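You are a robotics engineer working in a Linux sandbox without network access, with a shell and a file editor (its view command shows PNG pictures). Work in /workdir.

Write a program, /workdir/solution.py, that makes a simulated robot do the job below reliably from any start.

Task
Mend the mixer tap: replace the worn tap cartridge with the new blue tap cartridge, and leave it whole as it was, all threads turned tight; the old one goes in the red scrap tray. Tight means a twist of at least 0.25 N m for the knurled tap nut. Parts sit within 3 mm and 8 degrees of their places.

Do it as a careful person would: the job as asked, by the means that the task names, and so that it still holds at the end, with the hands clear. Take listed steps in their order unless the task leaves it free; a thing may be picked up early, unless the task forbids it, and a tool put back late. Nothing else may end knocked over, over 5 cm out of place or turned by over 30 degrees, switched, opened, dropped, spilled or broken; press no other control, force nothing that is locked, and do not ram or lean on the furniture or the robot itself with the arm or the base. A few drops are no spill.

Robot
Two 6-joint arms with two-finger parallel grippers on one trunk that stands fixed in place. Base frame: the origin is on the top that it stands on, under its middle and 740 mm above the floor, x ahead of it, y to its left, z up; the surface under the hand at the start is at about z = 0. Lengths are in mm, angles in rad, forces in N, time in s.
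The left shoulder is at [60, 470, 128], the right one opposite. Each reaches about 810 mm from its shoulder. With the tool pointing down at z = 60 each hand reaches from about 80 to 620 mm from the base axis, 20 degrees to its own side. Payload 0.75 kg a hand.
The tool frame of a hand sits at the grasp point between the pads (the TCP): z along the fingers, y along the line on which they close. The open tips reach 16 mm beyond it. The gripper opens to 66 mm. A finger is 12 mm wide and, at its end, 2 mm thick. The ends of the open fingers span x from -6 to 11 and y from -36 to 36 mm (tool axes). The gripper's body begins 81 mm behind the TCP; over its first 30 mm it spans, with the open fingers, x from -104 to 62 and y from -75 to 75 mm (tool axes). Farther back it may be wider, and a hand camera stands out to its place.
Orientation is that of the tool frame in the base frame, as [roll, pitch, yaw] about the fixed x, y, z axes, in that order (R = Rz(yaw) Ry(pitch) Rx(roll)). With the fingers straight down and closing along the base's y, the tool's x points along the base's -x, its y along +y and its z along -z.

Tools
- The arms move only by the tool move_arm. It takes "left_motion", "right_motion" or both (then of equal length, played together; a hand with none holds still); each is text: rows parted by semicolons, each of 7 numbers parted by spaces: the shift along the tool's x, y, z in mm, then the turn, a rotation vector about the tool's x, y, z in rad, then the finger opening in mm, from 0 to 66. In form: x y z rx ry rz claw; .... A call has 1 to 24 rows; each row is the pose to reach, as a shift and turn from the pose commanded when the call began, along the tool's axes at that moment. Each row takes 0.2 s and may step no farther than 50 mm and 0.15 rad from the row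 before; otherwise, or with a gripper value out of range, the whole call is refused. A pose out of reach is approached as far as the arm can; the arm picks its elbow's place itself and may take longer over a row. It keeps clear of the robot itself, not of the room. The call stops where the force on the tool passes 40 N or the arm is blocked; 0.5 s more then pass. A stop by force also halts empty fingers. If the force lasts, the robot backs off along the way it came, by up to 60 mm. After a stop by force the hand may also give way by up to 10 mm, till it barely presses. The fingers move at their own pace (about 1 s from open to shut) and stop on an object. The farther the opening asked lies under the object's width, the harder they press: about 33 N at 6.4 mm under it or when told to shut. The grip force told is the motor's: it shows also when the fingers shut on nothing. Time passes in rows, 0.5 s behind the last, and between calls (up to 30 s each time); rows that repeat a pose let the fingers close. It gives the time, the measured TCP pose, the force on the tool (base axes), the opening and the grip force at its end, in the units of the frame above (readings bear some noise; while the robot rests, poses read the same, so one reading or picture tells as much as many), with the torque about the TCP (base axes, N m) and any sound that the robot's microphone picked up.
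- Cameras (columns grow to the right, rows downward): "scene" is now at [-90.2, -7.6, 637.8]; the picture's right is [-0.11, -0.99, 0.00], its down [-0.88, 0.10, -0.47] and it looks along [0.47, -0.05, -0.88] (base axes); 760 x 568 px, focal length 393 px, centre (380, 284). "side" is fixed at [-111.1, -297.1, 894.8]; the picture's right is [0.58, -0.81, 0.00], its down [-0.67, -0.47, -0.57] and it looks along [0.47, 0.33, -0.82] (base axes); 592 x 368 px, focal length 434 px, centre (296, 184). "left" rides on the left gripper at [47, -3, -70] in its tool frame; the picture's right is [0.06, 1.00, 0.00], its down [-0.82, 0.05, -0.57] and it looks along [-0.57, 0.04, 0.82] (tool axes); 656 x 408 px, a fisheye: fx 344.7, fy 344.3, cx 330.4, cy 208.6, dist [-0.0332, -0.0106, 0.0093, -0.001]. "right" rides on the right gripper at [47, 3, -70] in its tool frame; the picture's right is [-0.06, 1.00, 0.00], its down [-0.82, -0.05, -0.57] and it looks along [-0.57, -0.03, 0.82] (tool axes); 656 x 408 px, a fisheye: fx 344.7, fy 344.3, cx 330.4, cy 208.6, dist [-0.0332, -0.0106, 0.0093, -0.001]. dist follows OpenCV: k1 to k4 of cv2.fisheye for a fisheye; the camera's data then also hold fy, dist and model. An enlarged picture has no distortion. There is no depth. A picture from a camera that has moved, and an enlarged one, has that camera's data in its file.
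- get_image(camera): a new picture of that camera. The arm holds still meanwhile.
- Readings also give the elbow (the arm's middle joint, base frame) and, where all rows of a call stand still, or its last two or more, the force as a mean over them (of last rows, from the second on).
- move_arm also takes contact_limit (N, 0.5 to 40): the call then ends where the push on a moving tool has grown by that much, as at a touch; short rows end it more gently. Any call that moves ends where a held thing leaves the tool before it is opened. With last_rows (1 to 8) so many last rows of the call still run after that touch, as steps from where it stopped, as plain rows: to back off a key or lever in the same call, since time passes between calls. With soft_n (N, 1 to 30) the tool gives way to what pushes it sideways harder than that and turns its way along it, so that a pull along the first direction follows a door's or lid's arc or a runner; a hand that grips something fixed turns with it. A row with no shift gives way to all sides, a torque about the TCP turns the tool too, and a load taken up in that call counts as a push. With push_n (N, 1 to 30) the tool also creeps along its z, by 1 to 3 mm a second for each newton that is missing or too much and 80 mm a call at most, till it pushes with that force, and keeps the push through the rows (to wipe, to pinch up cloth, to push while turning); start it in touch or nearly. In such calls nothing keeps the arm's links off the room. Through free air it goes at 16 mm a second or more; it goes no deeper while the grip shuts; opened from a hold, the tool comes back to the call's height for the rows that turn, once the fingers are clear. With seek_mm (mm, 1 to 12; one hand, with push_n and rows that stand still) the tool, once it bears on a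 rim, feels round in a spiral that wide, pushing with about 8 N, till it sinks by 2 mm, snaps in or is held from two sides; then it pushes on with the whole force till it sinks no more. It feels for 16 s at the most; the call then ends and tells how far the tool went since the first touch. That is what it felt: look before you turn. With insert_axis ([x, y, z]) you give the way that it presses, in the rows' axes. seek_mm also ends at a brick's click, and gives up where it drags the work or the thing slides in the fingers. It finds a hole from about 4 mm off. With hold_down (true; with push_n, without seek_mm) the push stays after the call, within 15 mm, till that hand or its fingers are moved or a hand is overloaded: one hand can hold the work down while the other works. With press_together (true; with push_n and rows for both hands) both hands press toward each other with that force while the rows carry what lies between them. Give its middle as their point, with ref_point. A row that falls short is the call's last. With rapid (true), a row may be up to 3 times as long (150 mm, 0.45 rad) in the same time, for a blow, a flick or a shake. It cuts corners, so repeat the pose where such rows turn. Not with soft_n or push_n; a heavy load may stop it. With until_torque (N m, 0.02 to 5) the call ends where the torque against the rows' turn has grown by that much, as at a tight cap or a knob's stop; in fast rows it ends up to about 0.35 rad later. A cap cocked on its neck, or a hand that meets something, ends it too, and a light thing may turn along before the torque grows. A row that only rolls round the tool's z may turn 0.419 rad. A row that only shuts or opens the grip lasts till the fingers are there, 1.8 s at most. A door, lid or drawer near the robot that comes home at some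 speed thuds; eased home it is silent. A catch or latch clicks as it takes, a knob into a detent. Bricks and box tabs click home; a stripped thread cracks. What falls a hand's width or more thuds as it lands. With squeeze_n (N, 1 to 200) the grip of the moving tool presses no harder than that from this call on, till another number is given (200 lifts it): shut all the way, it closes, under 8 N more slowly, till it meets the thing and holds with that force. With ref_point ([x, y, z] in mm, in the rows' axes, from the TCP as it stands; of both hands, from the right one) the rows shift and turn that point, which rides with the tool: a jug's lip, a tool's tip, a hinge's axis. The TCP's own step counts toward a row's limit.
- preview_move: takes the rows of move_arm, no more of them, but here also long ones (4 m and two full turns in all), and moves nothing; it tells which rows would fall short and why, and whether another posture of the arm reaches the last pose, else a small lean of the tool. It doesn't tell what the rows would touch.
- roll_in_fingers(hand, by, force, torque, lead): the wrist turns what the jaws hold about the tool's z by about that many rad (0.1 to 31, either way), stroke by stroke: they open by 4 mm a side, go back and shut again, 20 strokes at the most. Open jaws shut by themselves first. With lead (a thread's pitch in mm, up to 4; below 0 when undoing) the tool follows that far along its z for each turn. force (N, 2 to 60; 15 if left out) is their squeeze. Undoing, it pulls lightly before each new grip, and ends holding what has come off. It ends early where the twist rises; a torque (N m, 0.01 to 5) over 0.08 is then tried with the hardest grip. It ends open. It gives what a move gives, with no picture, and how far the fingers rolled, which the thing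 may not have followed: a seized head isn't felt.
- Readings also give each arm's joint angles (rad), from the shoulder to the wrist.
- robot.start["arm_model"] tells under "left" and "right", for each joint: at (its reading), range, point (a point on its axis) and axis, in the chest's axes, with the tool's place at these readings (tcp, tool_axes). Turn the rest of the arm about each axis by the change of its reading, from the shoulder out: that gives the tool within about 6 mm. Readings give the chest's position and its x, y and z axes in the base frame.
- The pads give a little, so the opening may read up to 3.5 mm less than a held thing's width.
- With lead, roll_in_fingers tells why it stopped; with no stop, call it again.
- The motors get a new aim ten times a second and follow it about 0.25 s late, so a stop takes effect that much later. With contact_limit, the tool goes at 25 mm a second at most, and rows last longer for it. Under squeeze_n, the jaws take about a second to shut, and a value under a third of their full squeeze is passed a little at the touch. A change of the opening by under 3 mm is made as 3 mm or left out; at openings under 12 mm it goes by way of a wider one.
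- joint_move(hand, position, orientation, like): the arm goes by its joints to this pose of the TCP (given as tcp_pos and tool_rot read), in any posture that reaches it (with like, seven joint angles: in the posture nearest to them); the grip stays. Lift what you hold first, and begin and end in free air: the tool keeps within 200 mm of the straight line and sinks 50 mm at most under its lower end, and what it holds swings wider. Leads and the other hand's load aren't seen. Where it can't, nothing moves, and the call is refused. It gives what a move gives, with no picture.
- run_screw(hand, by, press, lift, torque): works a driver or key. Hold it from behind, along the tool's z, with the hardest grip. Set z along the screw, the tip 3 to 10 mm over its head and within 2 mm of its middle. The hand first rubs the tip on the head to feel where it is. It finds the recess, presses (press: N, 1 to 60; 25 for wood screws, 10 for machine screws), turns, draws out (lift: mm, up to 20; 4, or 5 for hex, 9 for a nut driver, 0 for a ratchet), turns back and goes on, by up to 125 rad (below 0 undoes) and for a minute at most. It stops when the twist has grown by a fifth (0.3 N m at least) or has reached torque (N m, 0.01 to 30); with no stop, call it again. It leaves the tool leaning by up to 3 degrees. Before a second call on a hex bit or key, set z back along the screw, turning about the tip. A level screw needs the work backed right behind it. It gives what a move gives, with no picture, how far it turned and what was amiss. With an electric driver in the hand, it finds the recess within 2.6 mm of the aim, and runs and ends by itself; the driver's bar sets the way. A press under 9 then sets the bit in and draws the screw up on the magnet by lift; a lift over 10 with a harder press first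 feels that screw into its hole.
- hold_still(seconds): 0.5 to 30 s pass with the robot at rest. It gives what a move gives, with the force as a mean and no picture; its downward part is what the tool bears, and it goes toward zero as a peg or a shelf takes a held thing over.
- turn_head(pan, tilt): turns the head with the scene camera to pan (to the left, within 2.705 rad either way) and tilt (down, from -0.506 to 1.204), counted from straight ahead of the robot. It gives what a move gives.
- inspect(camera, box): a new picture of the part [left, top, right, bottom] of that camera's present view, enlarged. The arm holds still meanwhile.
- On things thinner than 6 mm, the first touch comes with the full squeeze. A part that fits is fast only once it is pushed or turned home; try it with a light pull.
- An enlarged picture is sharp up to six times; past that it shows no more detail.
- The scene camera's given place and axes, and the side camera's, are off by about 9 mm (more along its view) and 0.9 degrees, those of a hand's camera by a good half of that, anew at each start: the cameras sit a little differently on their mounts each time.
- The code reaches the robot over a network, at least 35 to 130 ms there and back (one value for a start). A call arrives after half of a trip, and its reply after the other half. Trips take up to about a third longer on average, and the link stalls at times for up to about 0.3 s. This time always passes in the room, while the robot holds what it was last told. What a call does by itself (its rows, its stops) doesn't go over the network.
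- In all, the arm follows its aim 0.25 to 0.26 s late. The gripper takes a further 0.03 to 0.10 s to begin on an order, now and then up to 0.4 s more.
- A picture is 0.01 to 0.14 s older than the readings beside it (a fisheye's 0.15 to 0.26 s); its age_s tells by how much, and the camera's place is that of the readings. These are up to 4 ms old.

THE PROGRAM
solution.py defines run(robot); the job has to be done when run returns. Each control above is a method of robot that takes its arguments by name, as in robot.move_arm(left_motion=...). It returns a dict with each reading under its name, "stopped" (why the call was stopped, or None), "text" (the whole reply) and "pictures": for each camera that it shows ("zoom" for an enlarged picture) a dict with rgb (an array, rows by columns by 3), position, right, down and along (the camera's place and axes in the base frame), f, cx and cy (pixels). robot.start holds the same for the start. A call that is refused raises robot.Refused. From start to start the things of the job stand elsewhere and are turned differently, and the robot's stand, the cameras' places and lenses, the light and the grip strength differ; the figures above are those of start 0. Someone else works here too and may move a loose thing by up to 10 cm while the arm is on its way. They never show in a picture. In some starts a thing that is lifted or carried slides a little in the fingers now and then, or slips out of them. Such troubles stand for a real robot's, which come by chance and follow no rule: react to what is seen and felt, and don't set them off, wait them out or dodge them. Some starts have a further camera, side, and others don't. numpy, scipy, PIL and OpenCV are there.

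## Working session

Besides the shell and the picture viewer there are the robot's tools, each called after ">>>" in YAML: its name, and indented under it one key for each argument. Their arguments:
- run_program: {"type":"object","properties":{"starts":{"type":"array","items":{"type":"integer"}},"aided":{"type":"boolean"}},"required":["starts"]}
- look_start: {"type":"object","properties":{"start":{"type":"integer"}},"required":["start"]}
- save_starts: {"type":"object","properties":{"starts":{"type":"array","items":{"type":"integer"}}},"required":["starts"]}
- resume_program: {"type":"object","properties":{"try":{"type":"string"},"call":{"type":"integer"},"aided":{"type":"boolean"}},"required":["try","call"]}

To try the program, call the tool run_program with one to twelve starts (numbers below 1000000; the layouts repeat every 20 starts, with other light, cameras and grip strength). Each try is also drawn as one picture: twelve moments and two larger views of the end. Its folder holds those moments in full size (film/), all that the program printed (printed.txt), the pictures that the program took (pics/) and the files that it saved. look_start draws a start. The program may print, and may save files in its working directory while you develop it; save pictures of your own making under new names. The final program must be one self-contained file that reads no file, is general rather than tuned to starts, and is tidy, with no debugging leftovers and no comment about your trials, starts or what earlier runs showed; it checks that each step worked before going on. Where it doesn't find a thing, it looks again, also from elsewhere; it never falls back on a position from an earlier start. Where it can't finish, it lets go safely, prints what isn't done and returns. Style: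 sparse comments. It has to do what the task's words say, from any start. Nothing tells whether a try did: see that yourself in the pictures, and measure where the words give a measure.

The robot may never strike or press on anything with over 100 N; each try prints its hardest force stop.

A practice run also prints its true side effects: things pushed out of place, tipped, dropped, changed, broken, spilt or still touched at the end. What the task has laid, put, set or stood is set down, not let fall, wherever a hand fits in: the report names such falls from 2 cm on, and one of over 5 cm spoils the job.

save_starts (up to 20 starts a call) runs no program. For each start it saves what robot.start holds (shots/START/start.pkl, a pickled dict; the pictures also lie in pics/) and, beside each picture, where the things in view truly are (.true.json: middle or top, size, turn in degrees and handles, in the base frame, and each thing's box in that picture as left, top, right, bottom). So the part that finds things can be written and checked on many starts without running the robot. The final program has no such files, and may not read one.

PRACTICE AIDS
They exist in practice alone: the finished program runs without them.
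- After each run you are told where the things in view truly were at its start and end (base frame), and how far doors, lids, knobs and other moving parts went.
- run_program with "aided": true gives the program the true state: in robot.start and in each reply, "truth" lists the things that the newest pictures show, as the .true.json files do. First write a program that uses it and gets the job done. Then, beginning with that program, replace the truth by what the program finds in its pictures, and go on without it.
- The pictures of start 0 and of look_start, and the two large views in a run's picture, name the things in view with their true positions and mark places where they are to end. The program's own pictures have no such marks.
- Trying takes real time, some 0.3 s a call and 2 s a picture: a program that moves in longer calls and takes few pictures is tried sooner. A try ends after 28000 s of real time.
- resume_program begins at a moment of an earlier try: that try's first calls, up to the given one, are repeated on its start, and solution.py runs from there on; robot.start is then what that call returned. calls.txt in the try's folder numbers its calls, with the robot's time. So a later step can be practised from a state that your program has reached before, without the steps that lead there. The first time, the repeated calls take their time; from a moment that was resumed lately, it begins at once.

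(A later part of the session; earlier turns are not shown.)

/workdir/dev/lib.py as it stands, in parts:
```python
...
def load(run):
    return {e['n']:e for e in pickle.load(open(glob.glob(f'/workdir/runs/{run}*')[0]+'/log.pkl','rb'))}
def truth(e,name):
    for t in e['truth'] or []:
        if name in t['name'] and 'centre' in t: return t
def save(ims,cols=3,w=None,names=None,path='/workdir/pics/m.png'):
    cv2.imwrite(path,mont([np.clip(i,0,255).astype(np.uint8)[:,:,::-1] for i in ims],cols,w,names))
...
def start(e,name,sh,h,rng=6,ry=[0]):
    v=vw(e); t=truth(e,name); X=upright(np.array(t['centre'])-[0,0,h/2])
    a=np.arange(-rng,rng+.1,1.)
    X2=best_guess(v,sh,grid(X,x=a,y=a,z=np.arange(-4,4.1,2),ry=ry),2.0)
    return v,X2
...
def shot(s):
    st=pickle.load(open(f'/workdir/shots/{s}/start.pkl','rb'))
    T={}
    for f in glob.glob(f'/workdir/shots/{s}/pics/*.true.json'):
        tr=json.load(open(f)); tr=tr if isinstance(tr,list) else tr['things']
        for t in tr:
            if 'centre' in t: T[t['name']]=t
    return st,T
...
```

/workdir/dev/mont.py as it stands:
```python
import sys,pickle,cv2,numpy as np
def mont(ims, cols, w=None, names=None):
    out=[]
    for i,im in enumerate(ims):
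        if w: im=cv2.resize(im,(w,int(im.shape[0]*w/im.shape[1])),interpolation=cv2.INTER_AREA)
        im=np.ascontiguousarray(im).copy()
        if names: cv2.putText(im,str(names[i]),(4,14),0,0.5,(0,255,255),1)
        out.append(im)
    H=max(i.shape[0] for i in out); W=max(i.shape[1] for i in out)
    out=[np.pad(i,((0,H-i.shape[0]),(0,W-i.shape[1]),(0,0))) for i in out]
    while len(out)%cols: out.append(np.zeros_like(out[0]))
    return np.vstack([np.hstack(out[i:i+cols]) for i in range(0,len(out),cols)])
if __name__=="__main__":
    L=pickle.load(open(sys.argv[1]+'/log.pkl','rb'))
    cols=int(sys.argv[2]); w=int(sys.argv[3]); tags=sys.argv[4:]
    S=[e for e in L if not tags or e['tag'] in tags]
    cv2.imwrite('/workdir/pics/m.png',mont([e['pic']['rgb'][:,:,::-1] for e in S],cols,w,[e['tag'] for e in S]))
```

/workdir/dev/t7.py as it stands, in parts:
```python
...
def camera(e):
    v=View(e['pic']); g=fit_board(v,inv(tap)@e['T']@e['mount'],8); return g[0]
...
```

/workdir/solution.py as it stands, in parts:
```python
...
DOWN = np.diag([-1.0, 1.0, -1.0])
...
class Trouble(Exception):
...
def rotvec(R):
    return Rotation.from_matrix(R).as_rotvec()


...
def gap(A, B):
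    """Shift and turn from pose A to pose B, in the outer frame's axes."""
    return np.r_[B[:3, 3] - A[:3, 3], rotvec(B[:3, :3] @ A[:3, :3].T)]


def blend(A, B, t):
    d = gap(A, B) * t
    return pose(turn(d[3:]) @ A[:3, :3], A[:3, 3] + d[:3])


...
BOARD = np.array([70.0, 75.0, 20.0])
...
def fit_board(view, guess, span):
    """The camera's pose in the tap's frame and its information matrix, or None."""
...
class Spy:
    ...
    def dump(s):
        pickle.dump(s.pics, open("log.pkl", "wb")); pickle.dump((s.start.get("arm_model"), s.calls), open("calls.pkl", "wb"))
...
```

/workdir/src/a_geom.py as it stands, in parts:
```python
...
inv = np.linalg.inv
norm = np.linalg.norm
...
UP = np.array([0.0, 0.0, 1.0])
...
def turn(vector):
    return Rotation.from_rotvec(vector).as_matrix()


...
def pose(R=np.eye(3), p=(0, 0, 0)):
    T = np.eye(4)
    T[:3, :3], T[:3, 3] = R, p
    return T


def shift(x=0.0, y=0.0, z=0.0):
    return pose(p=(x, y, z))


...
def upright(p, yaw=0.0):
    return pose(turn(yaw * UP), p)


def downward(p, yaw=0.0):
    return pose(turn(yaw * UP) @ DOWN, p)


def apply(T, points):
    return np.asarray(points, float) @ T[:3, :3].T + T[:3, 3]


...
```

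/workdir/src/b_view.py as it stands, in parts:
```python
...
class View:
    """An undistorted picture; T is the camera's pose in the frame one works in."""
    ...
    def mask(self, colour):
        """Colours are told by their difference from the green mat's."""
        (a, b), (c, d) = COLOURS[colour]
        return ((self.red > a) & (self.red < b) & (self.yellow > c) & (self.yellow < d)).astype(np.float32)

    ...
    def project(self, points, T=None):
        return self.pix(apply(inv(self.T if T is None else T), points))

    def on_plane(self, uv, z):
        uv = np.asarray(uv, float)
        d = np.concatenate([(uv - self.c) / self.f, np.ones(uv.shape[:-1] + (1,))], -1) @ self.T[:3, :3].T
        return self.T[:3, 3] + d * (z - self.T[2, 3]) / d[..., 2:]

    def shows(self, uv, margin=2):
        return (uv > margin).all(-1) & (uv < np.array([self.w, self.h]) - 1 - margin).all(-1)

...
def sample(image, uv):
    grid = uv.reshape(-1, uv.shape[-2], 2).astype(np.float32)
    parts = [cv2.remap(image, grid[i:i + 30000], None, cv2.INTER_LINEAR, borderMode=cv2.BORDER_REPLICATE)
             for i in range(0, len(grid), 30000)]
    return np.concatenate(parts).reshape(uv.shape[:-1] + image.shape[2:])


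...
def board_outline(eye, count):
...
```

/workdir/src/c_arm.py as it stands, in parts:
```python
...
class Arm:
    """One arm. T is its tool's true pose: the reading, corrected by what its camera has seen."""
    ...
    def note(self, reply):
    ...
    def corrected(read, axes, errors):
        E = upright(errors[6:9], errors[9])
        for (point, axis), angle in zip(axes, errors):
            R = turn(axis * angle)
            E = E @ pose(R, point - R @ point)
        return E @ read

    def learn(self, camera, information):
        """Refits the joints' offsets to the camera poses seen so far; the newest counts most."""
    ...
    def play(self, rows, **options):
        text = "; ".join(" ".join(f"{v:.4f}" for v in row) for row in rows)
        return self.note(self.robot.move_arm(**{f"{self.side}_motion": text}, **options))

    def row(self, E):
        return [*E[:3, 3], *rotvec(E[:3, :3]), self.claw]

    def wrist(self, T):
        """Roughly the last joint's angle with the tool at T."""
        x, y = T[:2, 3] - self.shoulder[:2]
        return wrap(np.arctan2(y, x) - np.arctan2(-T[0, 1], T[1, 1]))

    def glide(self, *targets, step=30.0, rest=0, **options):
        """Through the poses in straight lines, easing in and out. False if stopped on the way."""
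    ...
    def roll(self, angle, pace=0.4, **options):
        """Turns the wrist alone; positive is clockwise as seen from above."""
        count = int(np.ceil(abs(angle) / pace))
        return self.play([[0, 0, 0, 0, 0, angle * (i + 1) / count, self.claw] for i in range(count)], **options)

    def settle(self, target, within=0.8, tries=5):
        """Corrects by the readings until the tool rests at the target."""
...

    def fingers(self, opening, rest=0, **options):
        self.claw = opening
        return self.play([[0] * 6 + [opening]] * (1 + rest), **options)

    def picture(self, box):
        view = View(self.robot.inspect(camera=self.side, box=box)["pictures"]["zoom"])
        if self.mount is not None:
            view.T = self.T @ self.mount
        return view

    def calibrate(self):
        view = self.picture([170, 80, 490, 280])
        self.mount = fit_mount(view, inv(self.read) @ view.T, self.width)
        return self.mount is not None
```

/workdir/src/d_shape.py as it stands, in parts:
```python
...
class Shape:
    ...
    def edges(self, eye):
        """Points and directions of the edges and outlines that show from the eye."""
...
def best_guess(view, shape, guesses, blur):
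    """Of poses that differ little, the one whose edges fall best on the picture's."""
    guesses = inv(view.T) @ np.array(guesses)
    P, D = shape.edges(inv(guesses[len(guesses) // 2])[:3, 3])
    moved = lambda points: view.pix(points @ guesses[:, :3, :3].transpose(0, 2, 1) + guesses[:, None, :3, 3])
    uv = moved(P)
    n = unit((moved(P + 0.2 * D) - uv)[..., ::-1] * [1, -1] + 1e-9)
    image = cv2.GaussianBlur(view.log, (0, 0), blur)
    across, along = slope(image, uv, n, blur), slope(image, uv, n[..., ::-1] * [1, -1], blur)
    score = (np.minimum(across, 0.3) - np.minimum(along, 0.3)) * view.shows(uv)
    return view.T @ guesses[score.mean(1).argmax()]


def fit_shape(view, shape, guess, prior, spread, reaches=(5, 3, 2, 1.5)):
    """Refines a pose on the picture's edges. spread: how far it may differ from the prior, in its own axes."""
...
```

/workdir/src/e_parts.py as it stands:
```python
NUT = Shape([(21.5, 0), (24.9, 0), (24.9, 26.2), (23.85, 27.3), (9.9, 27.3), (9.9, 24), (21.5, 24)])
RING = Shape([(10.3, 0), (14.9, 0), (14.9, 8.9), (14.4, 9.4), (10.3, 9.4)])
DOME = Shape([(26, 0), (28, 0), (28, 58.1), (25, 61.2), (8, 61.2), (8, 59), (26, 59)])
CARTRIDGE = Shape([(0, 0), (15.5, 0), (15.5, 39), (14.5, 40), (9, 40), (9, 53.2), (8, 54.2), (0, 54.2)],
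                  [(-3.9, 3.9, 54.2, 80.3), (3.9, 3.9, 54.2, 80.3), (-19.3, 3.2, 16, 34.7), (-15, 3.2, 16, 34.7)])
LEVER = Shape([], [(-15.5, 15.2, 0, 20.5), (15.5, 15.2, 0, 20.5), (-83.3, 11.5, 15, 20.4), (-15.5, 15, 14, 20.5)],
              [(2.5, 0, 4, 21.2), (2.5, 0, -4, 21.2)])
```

View /workdir/pics/m.png

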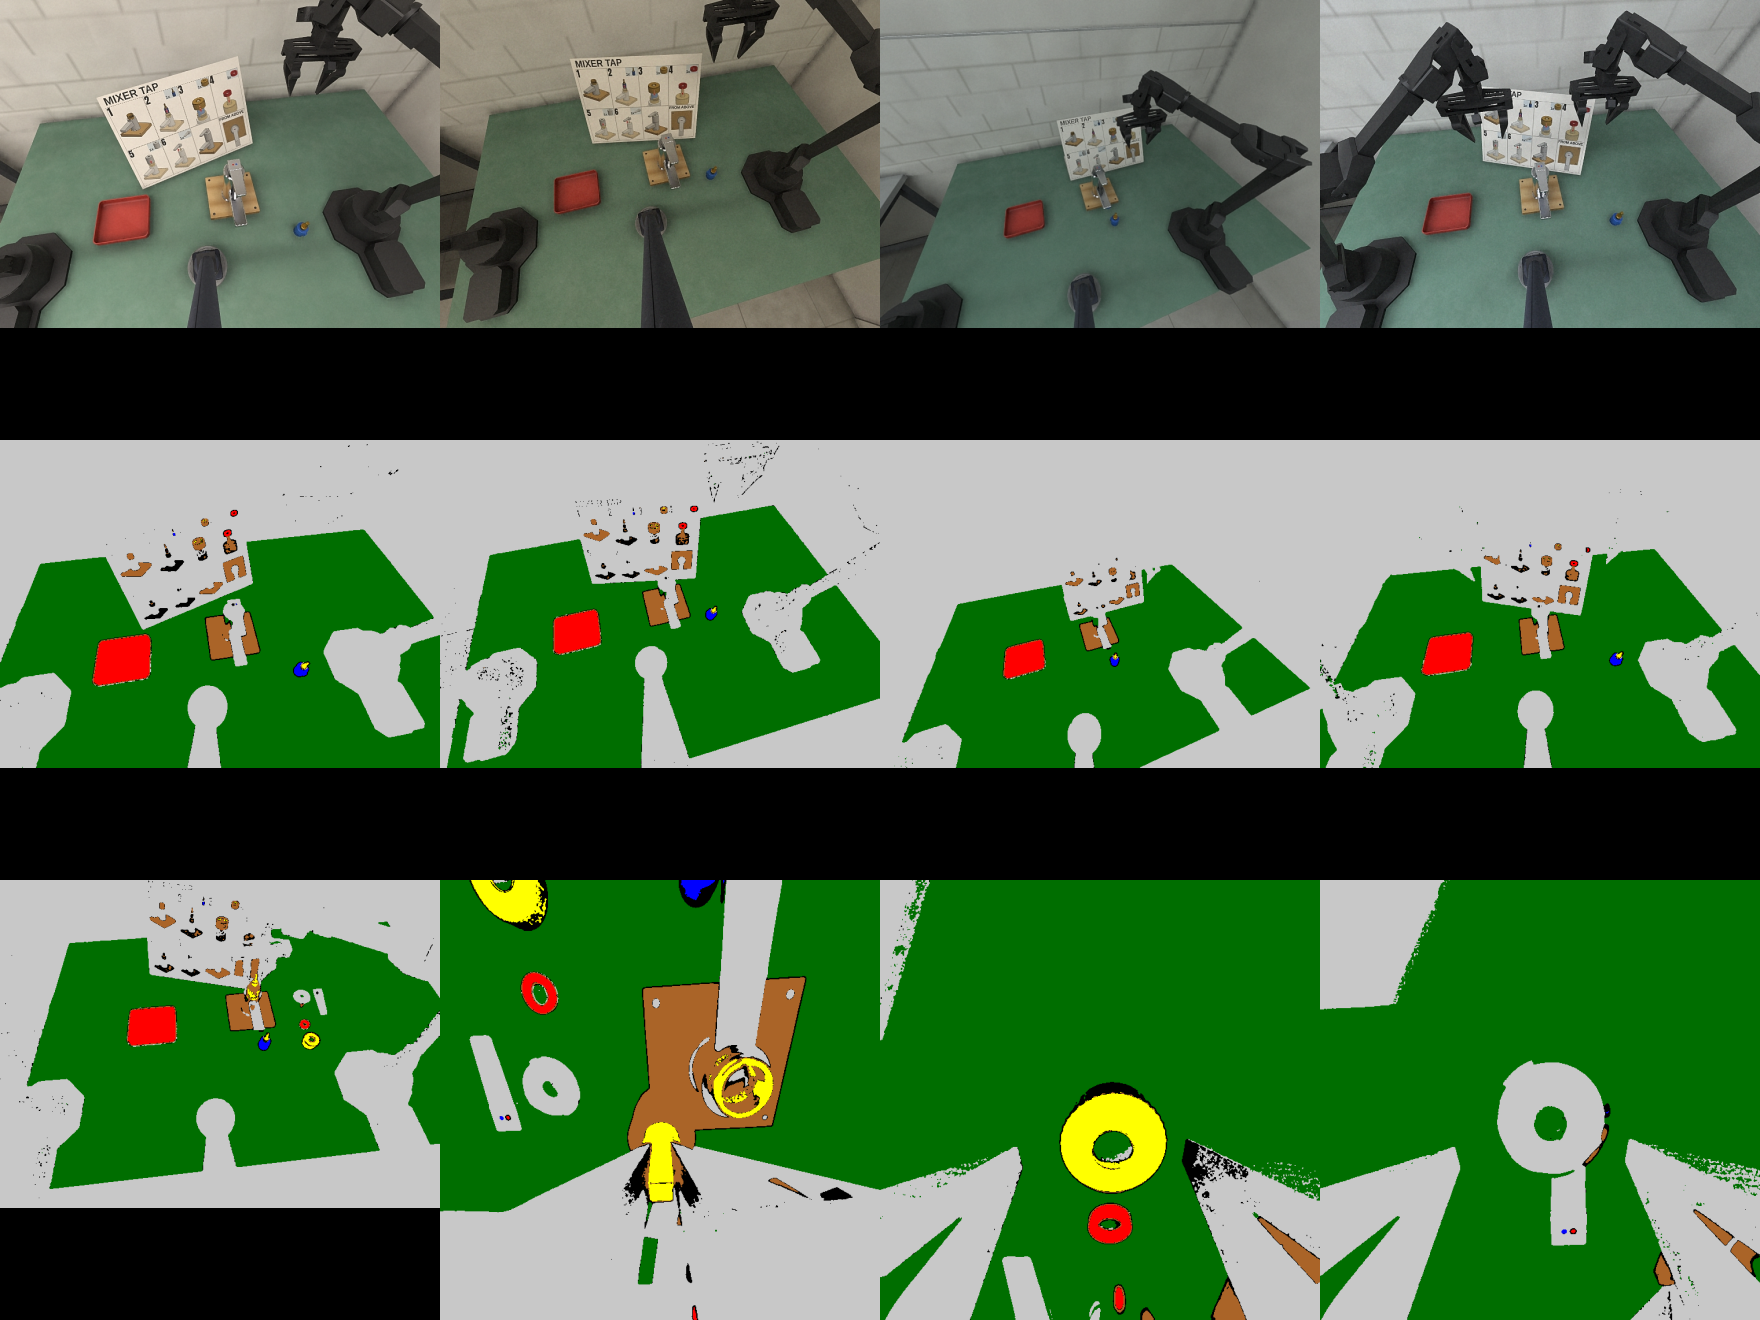

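```bash
cd /workdir && python - <<'E'
s=open('src/d_shape.py').read()
s=s.replace('''    P, D = shape.edges(inv(guesses[len(guesses) // 2])[:3, 3])
''','''    P, D = shape.edges(inv(guesses[len(guesses) // 2])[:3, 3])
    P, D = P[::1 + len(P) // 150], D[::1 + len(P) // 150]
''')
s+='''def around(T, centre, span, step):
    """Poses on a grid about T, turned about a point of its own."""
    ranges = [np.linspace(-a, a, 2 * int(round(a / b)) + 1) * (a >= b / 2) for a, b in zip(span, step)]
    grid = np.stack(np.meshgrid(*ranges), -1).reshape(-1, 6)
    E = np.tile(np.eye(4), (len(grid), 1, 1))
    E[:, :3, :3] = turn(grid[:, 3:])
    E[:, :3, 3] = grid[:, :3] + centre - E[:, :3, :3] @ centre
    return T @ E


def fit_part(view, part, guess, span, spread):
    """The part's pose within span of the guess and how well it fits, from 0 to 1."""
    X, span = guess, np.array(span, float)
    scale = view.f / norm(apply(guess, part.middle) - view.T[:3, 3])
    for size in (3.5, 1.2):
        step = size * np.array([1, 1, 1, *[1 / part.size] * 3])
        X = best_guess(view, part.shape, around(X, part.middle, span, step), max(1.0, 0.45 * size * scale))
        span = np.minimum(span, step)
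    X, quality = fit_shape(view, part.shape, X, guess, np.array(spread, float))
    outline = cv2.convexHull(view.project(apply(X, part.shape.lines[:, :3])).clip(-2000, 2000).astype(np.int32))
    inside = cv2.fillConvexPoly(np.zeros((view.h, view.w), np.uint8), outline, 1) > 0
    return X, quality * (inside.any() and view.mask(part.colour)[inside].mean() > 0.15)


'''
open('src/d_shape.py','w').write(s)
E
cat >> src/e_parts.py <<'E'
class Part:
    """seat: its height on the tap; entry: how far above that it first meets a tight place;
    grip: the TCP's x and z on it; width and opening: of the fingers on it and clear of it."""

    def __init__(self, name, shape, colour, seat, entry, grip, width, opening, push, lean=0.0):
        self.name, self.shape, self.colour = name, shape, colour
        self.seat, self.entry, self.width, self.opening, self.push = seat, entry, width, opening, push
        self.grasp = downward([grip[0], 0, grip[1]])
        points = shape.lines[:, :3]
        self.height = points[:, 2].max()
        self.middle = np.array([0, 0, 0.8 * self.height])
        self.size = norm(points - self.middle, axis=1).max()
        self.round = not len(shape.bars)
        tipped = pose(turn([0, -lean, 0]))
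        self.rest = shift(z=-apply(tipped, points)[:, 2].min()) @ tipped
        self.place = None


E
cat > src/f_scene.py <<'E'
# ---------------------------------------------------------------- the table from the head

CELL = 4.0
TABLE = np.stack(np.meshgrid(np.arange(-100, 700, CELL), np.arange(-700, 700, CELL), [0.0], indexing="ij"), -1)[:, :, 0]


def from_above(view, colour, z=0.0):
    uv = view.project(TABLE + z * UP)
    return sample(view.mask(colour), uv) * view.shows(uv)


def cell(points):
    return (points[..., 1::-1] - TABLE[0, 0, 1::-1]) / CELL


def blobs(view, colour, z, least, most):
    """Middles of the patches of a colour whose area, seen square on, lies between least and most."""
    count, labels, stats, middles = cv2.connectedComponentsWithStats(view.mask(colour).astype(np.uint8))
    places = view.on_plane(middles[1:], z)
    depth = apply(inv(view.T), places)[:, 2]
    area = stats[1:, cv2.CC_STAT_AREA] * depth ** 3 / view.f ** 2 / norm(places - view.T[:3, 3], axis=1)
    return list(places[(area > least) & (area < most) & (depth > 0)])


def guess_board(view):
    """The board's pose, up to quarter turns, where wood lies inside its outline and mat outside."""
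    wood, mat = (cv2.GaussianBlur(from_above(view, colour, BOARD[2]), (0, 0), 1) for colour in ("wood", "mat"))
    places = TABLE[cv2.dilate(wood, np.ones((15, 15))) > 0.8][:, None]
    P, _, N = board_outline(np.zeros(3), 10)
    best = (0.3, None)
    for yaw in np.radians(np.arange(-45, 45, 5)) if len(places) else ():
        inner, outer = (cell(places + (P + s * N) @ turn(yaw * UP).T) for s in (-7, 12))
        score = (sample(wood, inner) * sample(mat, outer)).mean(1)
        if score.max() > best[0]:
            best = (score.max(), upright(places[score.argmax(), 0], yaw))
    return best[1]


def clearance(view):
    """For each cell of the table, the distance to anything on it; less beside the tall leaflet."""
    uv = view.project(TABLE)
    bright = sample(view.light, uv) > 0.9 * np.median(view.light[view.mask("mat") > 0])
    paper = cv2.morphologyEx((from_above(view, "grey") * bright > 0.5).astype(np.uint8), cv2.MORPH_OPEN, np.ones((11, 11)))
    free = cv2.medianBlur((from_above(view, "mat") > 0.5).astype(np.uint8), 3)
    distance = lambda open_cells: CELL * cv2.distanceTransform(open_cells, cv2.DIST_L2, 5)
    return np.minimum(distance(free), distance(1 - paper) - 55)


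E
cat > dev/t19.py <<'E'
exec(open('/workdir/dev/lib.py').read())
ims=[]
for s in range(20):
    st,T=shot(s); v=View(st['pictures']['scene']); t0=time.time(); B=guess_board(v); c=np.array(T['chrome dome']['centre'])
    tr=blobs(v,'red',10,9000,40000); bl=blobs(v,'blue',22,250,3000)
    print(s,B[:2,3]-c[:2],round(np.degrees(np.arctan2(B[1,0],B[0,0]))),[p[:2]-T['red scrap tray']['centre'][:2] for p in tr],[p[:2]-T['blue tap cartridge']['centre'][:2] for p in bl],round(time.time()-t0,1))
    if s in (0,2,6,9,13,15,11,14):
        d=clearance(v); im=sample(v.rgb,v.project(TABLE)); im[d>60]=(0,200,200); ims.append(im[::-1,::-1])
save(ims,4,420)
E
python dev/t19.py | sed 's/array//g; s/  */ /g'
```

```text
0 [ 2. -6.] 0 [([ 10.12, -11.21])] [([ 4.19, -4.48])] 0.2
1 [-8. -8.] 0 [([-4.97, -8.52])] [([-10.5 , -5.58])] 0.2
2 [ 4. -16.] 0 [([ 9.51, -5.57])] [([ 1.82, -15.92])] 0.2
3 [-10. -6.] 0 [([ -1.19, -12.42])] [([-6.6 , 8.13])] 0.2
4 [-6. 6.] 0 [([ 4.9 , 13.26])] [([-9.2, 14.3])] 0.2
5 [-6. 14.] 0 [([-2.09, 9.99])] [([-5.31, 12.8 ])] 0.2
6 [12. -4.] 0 [([ 7.12, -5.35])] [([13.01, 1.62])] 0.2
7 [-12. 8.] 0 [([-8.83, 11.14])] [([-9.29, 11.39])] 0.2
8 [-10. 6.] 0 [([-9.24, 8.59])] [([-7.79, 7.3 ])] 0.2
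9 [ 2. 22.] 0 [([-3.32, 23. ])] [([ 0. , 22.45])] 0.2
10 [-12. -12.] 0 [([ -6.46, -11.35])] [([-13.19, -6.29])] 0.2
11 [-2. 10.] 0 [([2.01, 8.53])] [([-4.88, 16.4 ])] 0.2
12 [-10. 2.] 0 [([-8.06, -1.38])] [([-12.16, 10.45])] 0.2
13 [-4. 4.] 0 [([-1.8 , 10.92])] [([-8.7 , 5.75])] 0.2
14 [-6. 6.] 0 [([-5.77, 6.13])] [([-3.9, 6.4])] 0.2
15 [ 8. 12.] 0 [([ 6.52, 10.99])] [([ 6.21, 18.86])] 0.2
16 [ -6. -18.] 0 [([-1.93, -0.91])] [([-11.89, -18.6 ])] 0.2
17 [-18. -10.] 0 [([-12.65, -13.45])] [([-21.68, -0.73])] 0.2
18 [14. 10.] 0 [([19.47, 12.25])] [([13.65, 15.62])] 0.1
19 [10. 10.] 0 [([4.08, 5.51])] [([11.06, 13.82])] 0.2
```

View /workdir/pics/m.png

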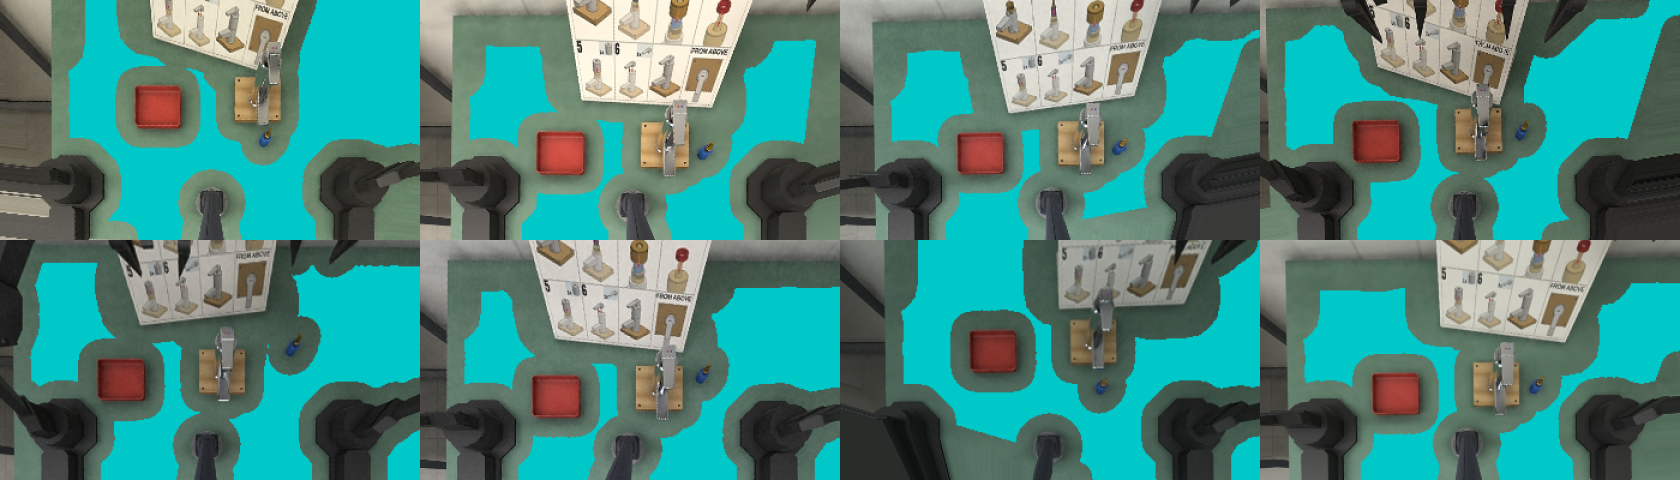

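```bash
cd /workdir && python - <<'E'
s=open('src/f_scene.py').read()
s=s.replace('''> 0.9 * np.median(view.light[view.mask("mat") > 0])
    paper = cv2.morphologyEx((from_above(view, "grey") * bright > 0.5).astype(np.uint8), cv2.MORPH_OPEN, np.ones((11, 11)))
''','''> 0.7 * np.median(view.light[view.mask("mat") > 0])
    paper = (cv2.blur(from_above(view, "grey") * bright, (21, 21)) > 0.47).astype(np.uint8)
''')
open('src/f_scene.py','w').write(s)
s=open('src/c_arm.py').read()
s=s.replace('''    def fingers(self''','''    def descend(self, target, within=0.7):
        """Down in shrinking steps, so that the joints' friction keeps its sense while the aim is corrected."""
        for left in (14, 7, 3, 1):
            if left + 1.5 < apply(inv(self.T), target[:3, 3])[2] and not self.glide(target @ shift(z=-left), step=12):
                return False
        for _ in range(5):
            E = inv(self.T) @ target
            if norm(E[:2, 3]) < within and abs(E[2, 3]) < 2 and norm(rotvec(E[:3, :3])) < 0.015 * within:
                break
            if not self.glide(target):
                return False
        return True

    def pause(self):
        self.play([self.row(np.eye(4))])

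    def fingers(self''')
open('src/c_arm.py','w').write(s)
E
cat > src/g_job.py <<'E'
# ---------------------------------------------------------------- the job

WIDE = [110, 0, 550, 240]
ON_TABLE = (20, 20, 20, 0.01, 0.01, 1)
ON_TAP = (20, 20, 20, 0.01, 0.01, 1)
IN_HAND = (20, 0.5, 20, 0.005, 0.2, 0.02)


class Lost(Exception):
    """The part is no longer in the fingers."""


class Job:
    def __init__(self, robot):
        self.robot = robot
        self.right, self.left = Arm(robot, "right"), Arm(robot, "left")
        self.lever = Part("lever", LEVER, "grey", 167, 13.5, (2, 17), 31, 48, 18, lean=0.2)
        self.dome = Part("dome", DOME, "grey", 100, 44, (2, 48), 54.5, 66, 6)
        self.ring = Part("ring", RING, "red", 144, 10.5, (2, 17), 28, 44, 5)
        self.nut = Part("nut", NUT, "brass", 117, 13, (0.5, 20), 48, 64, 8)
        self.worn = Part("worn cartridge", CARTRIDGE, "wood", 100, 28, (2.5, 72), 7, 30, 15)
        self.new = Part("blue cartridge", CARTRIDGE, "blue", 100, 28, (2.5, 72), 7, 24, 15)
        self.parts = [self.lever, self.dome, self.ring, self.nut, self.worn, self.new]
        self.tap, self.head, self.hold = None, np.eye(4), None
        self.top = 189

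    # ------------------------------------------------------------ looking

    def scene(self, point=None, half=0):
        """The head's picture, or its enlargement round a point."""
        if point is None:
            view = self.overview = View(self.robot.get_image(camera="scene")["pictures"]["scene"])
            self.lens = view.T
            view.T = view.T @ self.head
            return view
        whole = self.overview
        r = half * whole.f / norm(point - whole.T[:3, 3]) * np.array([1.34, 1])
        c = np.clip(whole.project(point), r, np.array([whole.w, whole.h]) - r)
        view = View(self.robot.inspect(camera="scene", box=[int(a) for a in (*(c - r), *(c + r))])["pictures"]["zoom"])
        view.T = whole.T @ inv(self.lens) @ view.T
        return view

    def find_tap(self):
        for pan, tilt in ((-0.25, 1.1), (0.0, 0.95), (-0.6, 1.1), (0.4, 1.1)):
            self.robot.turn_head(pan=pan, tilt=tilt)
            board = guess_board(self.scene())
            if board is None:
                continue
            view, found = self.scene(board[:3, 3] + 60 * UP, 150), []
            for quarter in range(4):
                fit = fit_board(view, inv(board @ upright([0, 0, 0], quarter * np.pi / 2)) @ view.T, 2, False)
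                if fit:
                    seen = view.T @ inv(fit[0])
                    tip = sample(view.mask("mat"), view.project(SPOUT * [[0.9, 0, 1], [0.75, 0, 1]], fit[0])[None])
                    found.append((tip.mean(), upright(seen[:3, 3] * [1, 1, 0], np.arctan2(seen[1, 0], seen[0, 0])), fit[0]))
            say("tap candidates", [(f[0], f[1][:2, 3], np.degrees(np.arctan2(f[1][1, 0], f[1][0, 0]))) for f in found])
            if found:
                _, self.tap, camera = min(found, key=lambda f: f[0])
                self.head = inv(self.lens) @ self.tap @ camera @ inv(view.T) @ self.lens
                return
        raise Trouble("the tap was not found")

    def sight(self, span=3, spout=True):
        """A hand picture over the tap; the board in it corrects the arm's pose."""
        arm = self.right
        view = arm.picture(WIDE)
        fit = fit_board(view, inv(self.tap) @ view.T, span, spout and self.top < 185)
        before = arm.T
        if fit:
            arm.learn(self.tap @ fit[0], fit[1])
            view.T = arm.T @ arm.mount
        say("   sight", "jump " + str(gap(before, arm.T)[:3]) if fit else "NO BOARD", "tool", show(inv(self.tap) @ arm.T @ pose(DOWN)))
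        view.sure = fit is not None
        return view

    def in_hand(self, arm, part, view):
        """Measures how the part sits in the fingers."""
        self.check(arm, part)
        for span in ((3, 0, 3, 0, 0.08, 0), (10, 0, 14, 0, 0.4, 0)):
            X, quality = fit_part(view, part, arm.T @ self.hold, span, IN_HAND)
            say("   in hand", part.name, show(inv(part.grasp) @ inv(inv(arm.T) @ X) if 0 else part.grasp @ inv(arm.T) @ X), round(quality, 2), "at", show(inv(self.tap) @ X), self.robot.true(part, self.tap))
            if quality > 0.45:
                self.hold = inv(arm.T) @ X
                return True
        return False

    @staticmethod
    def check(arm, part):
        if arm.width < 0.5 * part.width:
            raise Lost

    def on_table(self, view, part, guess, reach, spin, tilt=0.01):
        X, quality = fit_part(view, part, guess, (reach, reach, reach / 3, 0, 0, 0 if part.round else spin),
                              (20, 20, 20, tilt, tilt, 0.001 if part.round else 1))
        say("   on table", part.name, show(X), round(quality, 2), self.robot.true(part))
        return X if quality > 0.4 else None

    def search(self, part):
        """Finds a loose part with the head's camera."""
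        view = self.scene()
        places = blobs(view, part.colour, part.height / 2, 200, 4500)
        near = (self.tap if part.place is None else part.place)[:3, 3]
        for place in sorted(places, key=lambda p: norm(p - near))[:4]:
            close = self.scene(place, 70)
            for seen in blobs(close, part.colour, part.height * (0.27 if part.shape is CARTRIDGE else 0.9), 200, 4500):
                if norm(seen - place) < 35:
                    tries = [fit_part(close, part, upright(seen * [1, 1, 0], yaw) @ part.rest, (10, 10, 0, 0, 0, 0 if part.round else 0.3), (20, 20, 1, 0.01, 0.01, 1))
                             for yaw in np.arange(0, 0.1 if part.round else 2 * np.pi, np.pi / 6)]
                    X, quality = max(tries, key=lambda t: t[1])
                    say("   search", part.name, show(X), np.array([t[1] for t in tries]), self.robot.true(part))
                    if quality > 0.4:
                        part.place = X
                        return
        raise Trouble(f"the {part.name} was not found")

    def free_spot(self, part, arms):
        room = clearance(self.scene())
        for other in self.parts:
            if other.place is not None and other is not part:
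                room = np.minimum(room, norm((TABLE - other.place[:3, 3])[..., :2], axis=-1) - 35)
        if part is self.lever:
            room = np.min([sample(room, cell(TABLE - x * self.tap[:3, 0])) + x / 4 for x in (0, 35, 70)], 0)
        away = norm(TABLE - self.tap[:3, 3], axis=-1)
        cost = away + 10 * (np.maximum(0, 40 + part.opening / 2.5 - room) + np.maximum(0, 140 - away))
        cost += 10 * np.maximum(0, 150 - norm(TABLE, axis=-1))
        for arm in arms:
            reach = norm((TABLE - arm.shoulder)[..., :2], axis=-1)
            cost += 10 * (np.maximum(0, reach - 550) + np.maximum(0, 250 - reach)) + 0.5 * np.maximum(0, reach - 400)
        spot = np.unravel_index(cost.argmin(), cost.shape)
        say("   spot", TABLE[spot], room[spot], cost[spot])
        if room[spot] < 35:
            raise Trouble(f"there is no room for the {part.name}")
        return pose(self.tap[:3, :3], TABLE[spot])

    # ------------------------------------------------------------ moving

    def travel(self, arm, goal, hang=16):
        """To the goal, over whatever stands in between; hang is how far the load reaches below the TCP."""
        path = [blend(arm.T, goal, t) for t in np.linspace(0, 1, 2 + int(norm(gap(arm.T, goal)[:2]) / 25))]
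        away = np.array([norm((T - self.tap)[:2, 3]) for T in path])
        need = hang + 25 + np.interp(away, [70, 130], [self.top, SPOUT[2]])
        for T, z in zip(path, need):
            T[2, 3] = max(T[2, 3], z)
        return arm.glide(*path, goal, rest=1) if len(path) > 2 else arm.glide(goal, rest=1)

    def grip(self, arm, part):
        arm.fingers(0, 1)
        self.hold = inv(part.grasp)
        return abs(arm.width - part.width) < 3.5

    def take_off(self, part):
        arm = self.right
        grasp = self.tap @ shift(z=part.seat) @ part.grasp
        arm.claw = part.opening
        above = grasp @ shift(z=grasp[2, 3] - self.top - 32)
        self.travel(arm, above)
        arm.settle(above, 2.5)
        self.sight()
        arm.descend(grasp @ shift(z=-8), 1.5)
        self.sight()
        arm.descend(grasp, 1.0)
        if part is self.nut:
            self.unscrew(grasp)
        elif not self.grip(arm, part):
            raise Trouble(f"the {part.name} was not gripped")
        self.top = {self.lever: 180, self.worn: 128}.get(part, self.top)
        lift = self.top + 14 - part.seat
        arm.glide(arm.T @ shift(z=-min(lift, 30)), step=6)
        arm.glide(grasp @ shift(z=-lift), step=10, rest=1)
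        self.in_hand(arm, part, self.sight(spout=part is not self.lever))

    def unscrew(self, grasp):
        arm = self.right
        for stroke in range(9):
            arm.roll(2.7 - arm.q[6])
            self.grip(arm, self.nut)
            low = arm.T[2, 3]
            arm.play([[0, 0, -4, 0, 0, 0, 0]])
            arm.roll(-2.7 - arm.q[6])
            if stroke >= 3:
                arm.glide(arm.T @ shift(z=-16), step=5)
                say("   pulled", arm.T[2, 3] - low, arm.force)
                if arm.T[2, 3] > low + 12:
                    arm.glide(arm.T @ shift(z=-14), step=7)
                    arm.roll(arm.wrist(grasp) - arm.q[6])
                    return
                arm.glide(arm.T @ shift(z=16), step=8)
            arm.play([[0, 0, 2.7, 0, 0, 0, 0]])
            arm.fingers(self.nut.opening)
        raise Trouble("the nut does not come off")

    def set_down(self, arm, part, spot):
        goal = spot @ inv(self.hold)
        self.travel(arm, goal @ shift(z=-12), self.hold[2, 3])
        arm.descend(goal @ shift(z=-3), 4)
        self.check(arm, part)
        for _ in range(4):
            before = arm.T
            arm.play([[0] * 7] * 4, push_n=4)
            if gap(arm.T, before)[2] < 2.5:
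                break
        X = arm.T @ self.hold
        say("   down", show(X), self.robot.true(part))
        part.place = upright(X[:3, 3] * [1, 1, 0], np.arctan2(X[1, 0], X[0, 0])) @ part.rest
        arm.fingers(part.opening, 1)
        arm.glide(arm.T @ shift(z=-(part.height - self.hold[2, 3] + 35)), step=15)

    def pick_up(self, arm, part):
        tilt = 0.012 if arm.sightings else 0.06
        for _ in range(4):
            if part.place is None:
                self.search(part)
            X, part.place = part.place, None
            arm.claw = part.opening
            clear = part.height - part.grasp[2, 3] + 16
            for height, reach in ((clear + 40, 24), (clear + 6, 7), (0, 3)):
                goal = X @ part.grasp @ shift(z=-height)
                if reach > 10:
                    self.travel(arm, goal)
                    arm.settle(goal, 4, 2)
                else:
                    arm.descend(goal, 2 if height else 1)
                X = self.on_table(arm.picture(WIDE), part, X, reach, reach / 60, tilt)
                if X is None:
                    break
            else:
                arm.descend(X @ part.grasp, 1)
                if self.grip(arm, part):
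                    arm.glide(arm.T @ shift(z=-30), step=10, rest=1)
                    self.in_hand(arm, part, arm.picture(WIDE))
                    return X
                arm.fingers(part.opening)
            arm.glide(pose(arm.T[:3, :3], [*arm.T[:2, 3], 240]))
        raise Trouble(f"the {part.name} could not be picked up")

    def put_on(self, part):
        arm = self.right
        goal = lambda height: self.tap @ shift(z=part.seat + height) @ inv(self.hold)
        offset = lambda: inv(self.tap @ shift(z=part.seat)) @ arm.T @ self.hold
        look = lambda: self.in_hand(arm, part, self.sight(spout=part is not self.lever))
        clear = self.top + 14 - part.seat
        self.travel(arm, goal(clear + 10), self.hold[2, 3])
        arm.descend(goal(clear), 2)
        look()
        for attempt in range(4):
            if clear > part.entry + 25:
                arm.descend(goal(self.top + 3 - part.seat), 1.2)
            arm.descend(goal(part.entry + 7), 1)
            look()
            arm.descend(goal(part.entry + 3), 0.6)
            say("   lined up", show(offset()))
            reply = arm.play([[0] * 7] * 6, push_n=part.push, seek_mm=4, insert_axis=list(-self.hold[:3, 2]))
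            look()
            if offset()[2, 3] < (6 if part is self.nut else 2.5):
                break
            arm.glide(goal(part.entry + 14), step=8, rest=1)
            look()
        else:
            raise Trouble(f"the {part.name} does not go on")
        if part is self.nut:
            self.tighten()
        self.top = max(self.top, part.seat + part.height)
        arm.fingers(part.opening, 1)
        if part is self.nut:
            arm.roll(arm.wrist(goal(0)) - arm.q[6])
        arm.glide(arm.T @ shift(z=arm.T[2, 3] - self.top - 35), step=12, rest=1)
        view = self.sight()
        X, quality = fit_part(view, part, self.tap @ shift(z=part.seat), (3, 3, 10, 0, 0, 0), ON_TAP)
        say("   SEATED", part.name, show(inv(self.tap @ shift(z=part.seat)) @ X), quality, self.robot.true(part, self.tap))

    def tighten(self):
        arm = self.right
        arm.roll(-2.7 - arm.q[6], push_n=4)
        for stroke in range(8):
            reply = arm.roll(2.7 - arm.q[6], 0.3, push_n=4, until_torque=0.35)
            say("   turned", show(inv(self.tap) @ arm.T), arm.q[6], reply["stopped"])
            if reply["stopped"]:
                break
            arm.fingers(self.nut.opening)
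            arm.roll(-2.7 - arm.q[6])
            self.grip(arm, self.nut)
            self.scene(); say(self.robot.true(self.nut, self.tap))
        for i in range(5):
            arm.roll(0.08); self.scene(); say("   more", arm.q[6], arm.torque, self.robot.true(self.nut, self.tap))

    def scrap(self):
        right, left, part = self.right, self.left, self.worn
        self.set_down(right, part, self.free_spot(part, (right, left)))
        self.travel(right, self.lookout(right))
        left.note(right.reply)
        self.pick_up(left, part)
        tray = blobs(self.scene(), "red", 10, 9000, 40000)[0]
        X = left.T @ self.hold
        self.set_down(left, part, pose(X[:3, :3], [*tray[:2], 4]))
        self.travel(left, self.lookout(left))
        part.place = None
        right.note(left.reply)

    @staticmethod
    def lookout(arm):
        return downward([300, np.sign(arm.shoulder[1]) * 400, 280])

    def prepare(self):
        for arm in (self.left, self.right):
            arm.claw = 66
            for dx in (0, 50, -40, 90):
                arm.glide(shift(x=dx) @ self.lookout(arm), rest=1)
                if arm.calibrate():
                    break
            else:
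                raise Trouble(f"the {arm.side} camera does not show the fingers")
        self.find_tap()
        self.search(self.new)
        self.travel(self.right, self.tap @ downward([-15, 0, 285]))
        self.sight(10)

    def mend(self):
        self.prepare()
        for part in (self.lever, self.dome, self.ring, self.nut):
            say("TAKE OFF", part.name)
            self.take_off(part)
            self.set_down(self.right, part, self.free_spot(part, (self.right,)))
        say("TAKE OFF worn")
        self.take_off(self.worn)
        self.scrap()
        for part in (self.new, self.nut, self.ring, self.dome, self.lever):
            say("PUT ON", part.name)
            self.pick_up(self.right, part)
            self.put_on(part)
        self.travel(self.right, self.lookout(self.right))


E
cat > dev/spy.py <<'E'
# ---- development only
import pickle, json, time, traceback, sys
np.set_printoptions(precision=2, suppress=True, linewidth=250)
_LOGF = None
def say(*a):
    global _LOGF
    if _LOGF is None: _LOGF = open("log.txt", "w")
    print(*a, file=_LOGF, flush=True)
def show(T):
    return "[%.1f %.1f %.1f | %.1f %.1f %.1f]" % (*T[:3, 3], *np.degrees([T[0, 2], T[1, 2], np.arctan2(T[1, 0], T[0, 0])]))
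class Spy:
    KEYS = {"lever": "mixer lever", "dome": "chrome dome", "ring": "hot limit ring", "nut": "knurled tap nut", "worn cartridge": "worn tap cartridge", "blue cartridge": "blue tap cartridge"}
    def __init__(s, robot, replay=()):
        s.r, s.start, s.Refused, s.n, s.job, s.replay = robot, robot.start, robot.Refused, 0, None, list(replay)
        if s.replay: s.start = s.replay.pop(0)
        s.out = open("record.pkl", "wb"); s.keep(dict(s.start))
        s.truth = {t["name"]: t for t in s.start.get("truth") or [] if "centre" in t}
        s.origin = np.array(s.truth["chrome dome"]["centre"]) * [1, 1, 0] if "chrome dome" in s.truth else None
    def keep(s, item):
        pickle.dump(item, s.out); s.out.flush()
    def true(s, part, tap=None):
        t = s.truth.get(s.KEYS[part.name])
        if not t or s.origin is None: return ""
        c = np.array(t["centre"]) - s.origin + (0 if tap is not None or s.job.tap is None else s.job.tap[:3, 3])
        return "TRUE c=%.0f %.0f %.0f foot=%.0f yaw=%.0f tilt=%.0f" % (*c, t["foot_top_z"][0], (t["yaw"] + 270) % 360 - 180, t["tilt"])
    def __getattr__(s, name):
        def call(**kw):
            old = bool(s.replay)
            if old:
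                e = s.replay.pop(0); r = e["reply"]
                if e["name"] != name: raise RuntimeError(f"replay differs at {s.n + 1}: {e['name']} / {name}")
            else:
                r = getattr(s.r, name)(**kw)
            s.n += 1
            for t in r.get("truth") or []:
                if "centre" in t: s.truth[t["name"]] = t
            side = "left" if "left_motion" in kw or kw.get("camera") == "left" else "right"
            a = s.job and getattr(s.job, side)
            s.keep(dict(n=s.n, name=name, kw=kw, reply=dict(r), T=a and a.T, mount=a and a.mount, tap=s.job and s.job.tap, hold=s.job and s.job.hold))
            if "right_tcp_pos" in r:
                extra = [l for l in r["text"].split("\n") if not l.startswith(("left_", "right_", "chest", "head", "time", "right joints", "left joints", "stops so"))]
                opts = {k: (np.round(v, 2) if k == "insert_axis" else v) for k, v in kw.items() if not k.endswith("motion")}
                mo = kw.get("right_motion") or kw.get("left_motion") or ""
                last = np.array(mo.split(";")[-1].split(), float) if mo else ""
                g = lambda k: r[f"{side}_{k}"]
                say(f"  #{s.n} t={r['time']} {side[0]} {mo.count(';') + 1 if mo else name} {last} {opts or ''} p={g('tcp_pos')} w={g('grip_width')} g={g('grip_force')} F={g('wrist_force')} T={g('wrist_torque')} {' | '.join(extra)}")
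            else:
                say(f"  #{s.n} pic {kw}")
            return r
        return call
def records(path):
    out = []
    with open(path, "rb") as f:
        while True:
            try: out.append(pickle.load(f))
            except (EOFError, pickle.UnpicklingError): return out
E
cat > dev/main.py <<'E'
def run(robot):
    replay = ()
    if REPLAY:
        import glob
        replay = records(glob.glob(f"/workdir/runs/{REPLAY[0]}*")[0] + "/record.pkl")[:REPLAY[1] + 1]
    spy = Spy(robot, replay)
    try:
        spy.job = Job(spy)
        spy.job.mend()
        print("DONE", spy.n)
    except Exception:
        say(traceback.format_exc()); print(traceback.format_exc()[-600:])
E
cat > dev/build.sh <<'E'
#!/bin/bash
# dev/build.sh [RUN CALL]
cd /workdir
( cat src/[a-y]_*.py dev/spy.py; if [ -n "$1" ]; then echo "REPLAY = ('$1', $2)"; else echo "REPLAY = None"; fi; cat dev/main.py ) > solution.py
python -m py_compile solution.py
E
cat > dev/lg.sh <<'E'
#!/bin/bash
# compact log: dev/lg.sh RUN [from] [to] ; ALL=1 shows every call
f=$(ls -d /workdir/runs/$1* | head -1)/log.txt
sed -n "/${2:-.}/,/${3:-ZZZZ}/p" $f | sed 's/  */ /g; s/np.float64//g; s/array//g; s/\[ /[/g; s/the commanded pose is now the measured one//; s/(right hand)//' | if [ -n "$ALL" ]; then cat; else grep -v "^ #[0-9]* pic" | grep -v "^ #.* T=\[[^a-zA-Z]*$"; fi | cut -c1-${W:-300}
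E
chmod +x dev/*.sh; dev/build.sh
```

```text
(no output)
```

>>> run_program:
  starts: [1]
  aided: true

```text
start 1: the program ran to its end; ended at 268 s after 180 calls; force stops 0; side effects: bt worn is still touched; picture: runs/010_start1/film.png
truly, at the start (base frame, mm): blue tap cartridge middle [260.0, -246.0, 40.0], turned 42.0 degrees; chrome dome middle [300.0, -100.0, 131.0], turned -90.0 degrees; mixer lever middle [266.0, -100.0, 178.0], turned -90.0 degrees; red scrap tray top [270.0, 230.0, 4.0], turned -90.0 degrees; mixer tap leaflet middle [497.0, 7.0, 133.0], turned -94.0 degrees; red scrap tray middle [270.0, 230.0, 13.0], turned -90.0 degrees
truly, at the end (base frame, mm): blue tap cartridge middle [260.0, -246.0, 40.0], turned 42.0 degrees; knurled tap nut middle [283.0, 43.0, 14.0], turned -152.0 degrees; hot limit ring middle [186.0, 9.0, 5.0], turned -90.0 degrees; chrome dome middle [163.0, -182.0, 31.0], turned -89.0 degrees; mixer lever middle [111.0, -80.0, 7.0], turned -90.0 degrees; worn tap cartridge middle [142.0, 95.0, 64.0], turned -93.0 degrees; red scrap tray top [270.0, 230.0, 4.0], turned -90.0 degrees; red scrap tray middle [270.0, 230.0, 13.0], turned -90.0 degrees; mixer tap leaflet middle [497.0, 7.0, 133.0], turned -94.0 degrees
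Traceback (most recent call last):
  File "solution.py", line 1049, in run
    spy.job.mend()
    ~~~~~~~~~~~~^^
  File "solution.py", line 976, in mend
    self.scrap()
    ~~~~~~~~~~^^
  File "solution.py", line 943, in scrap
    tray = blobs(self.scene(), "red", 10, 9000, 40000)[0]
           ~~~~~~~~~~~~~~~~~~~~~~~~~~~~~~~~~~~~~~~~~~~^^^
IndexError: list index out of range
```

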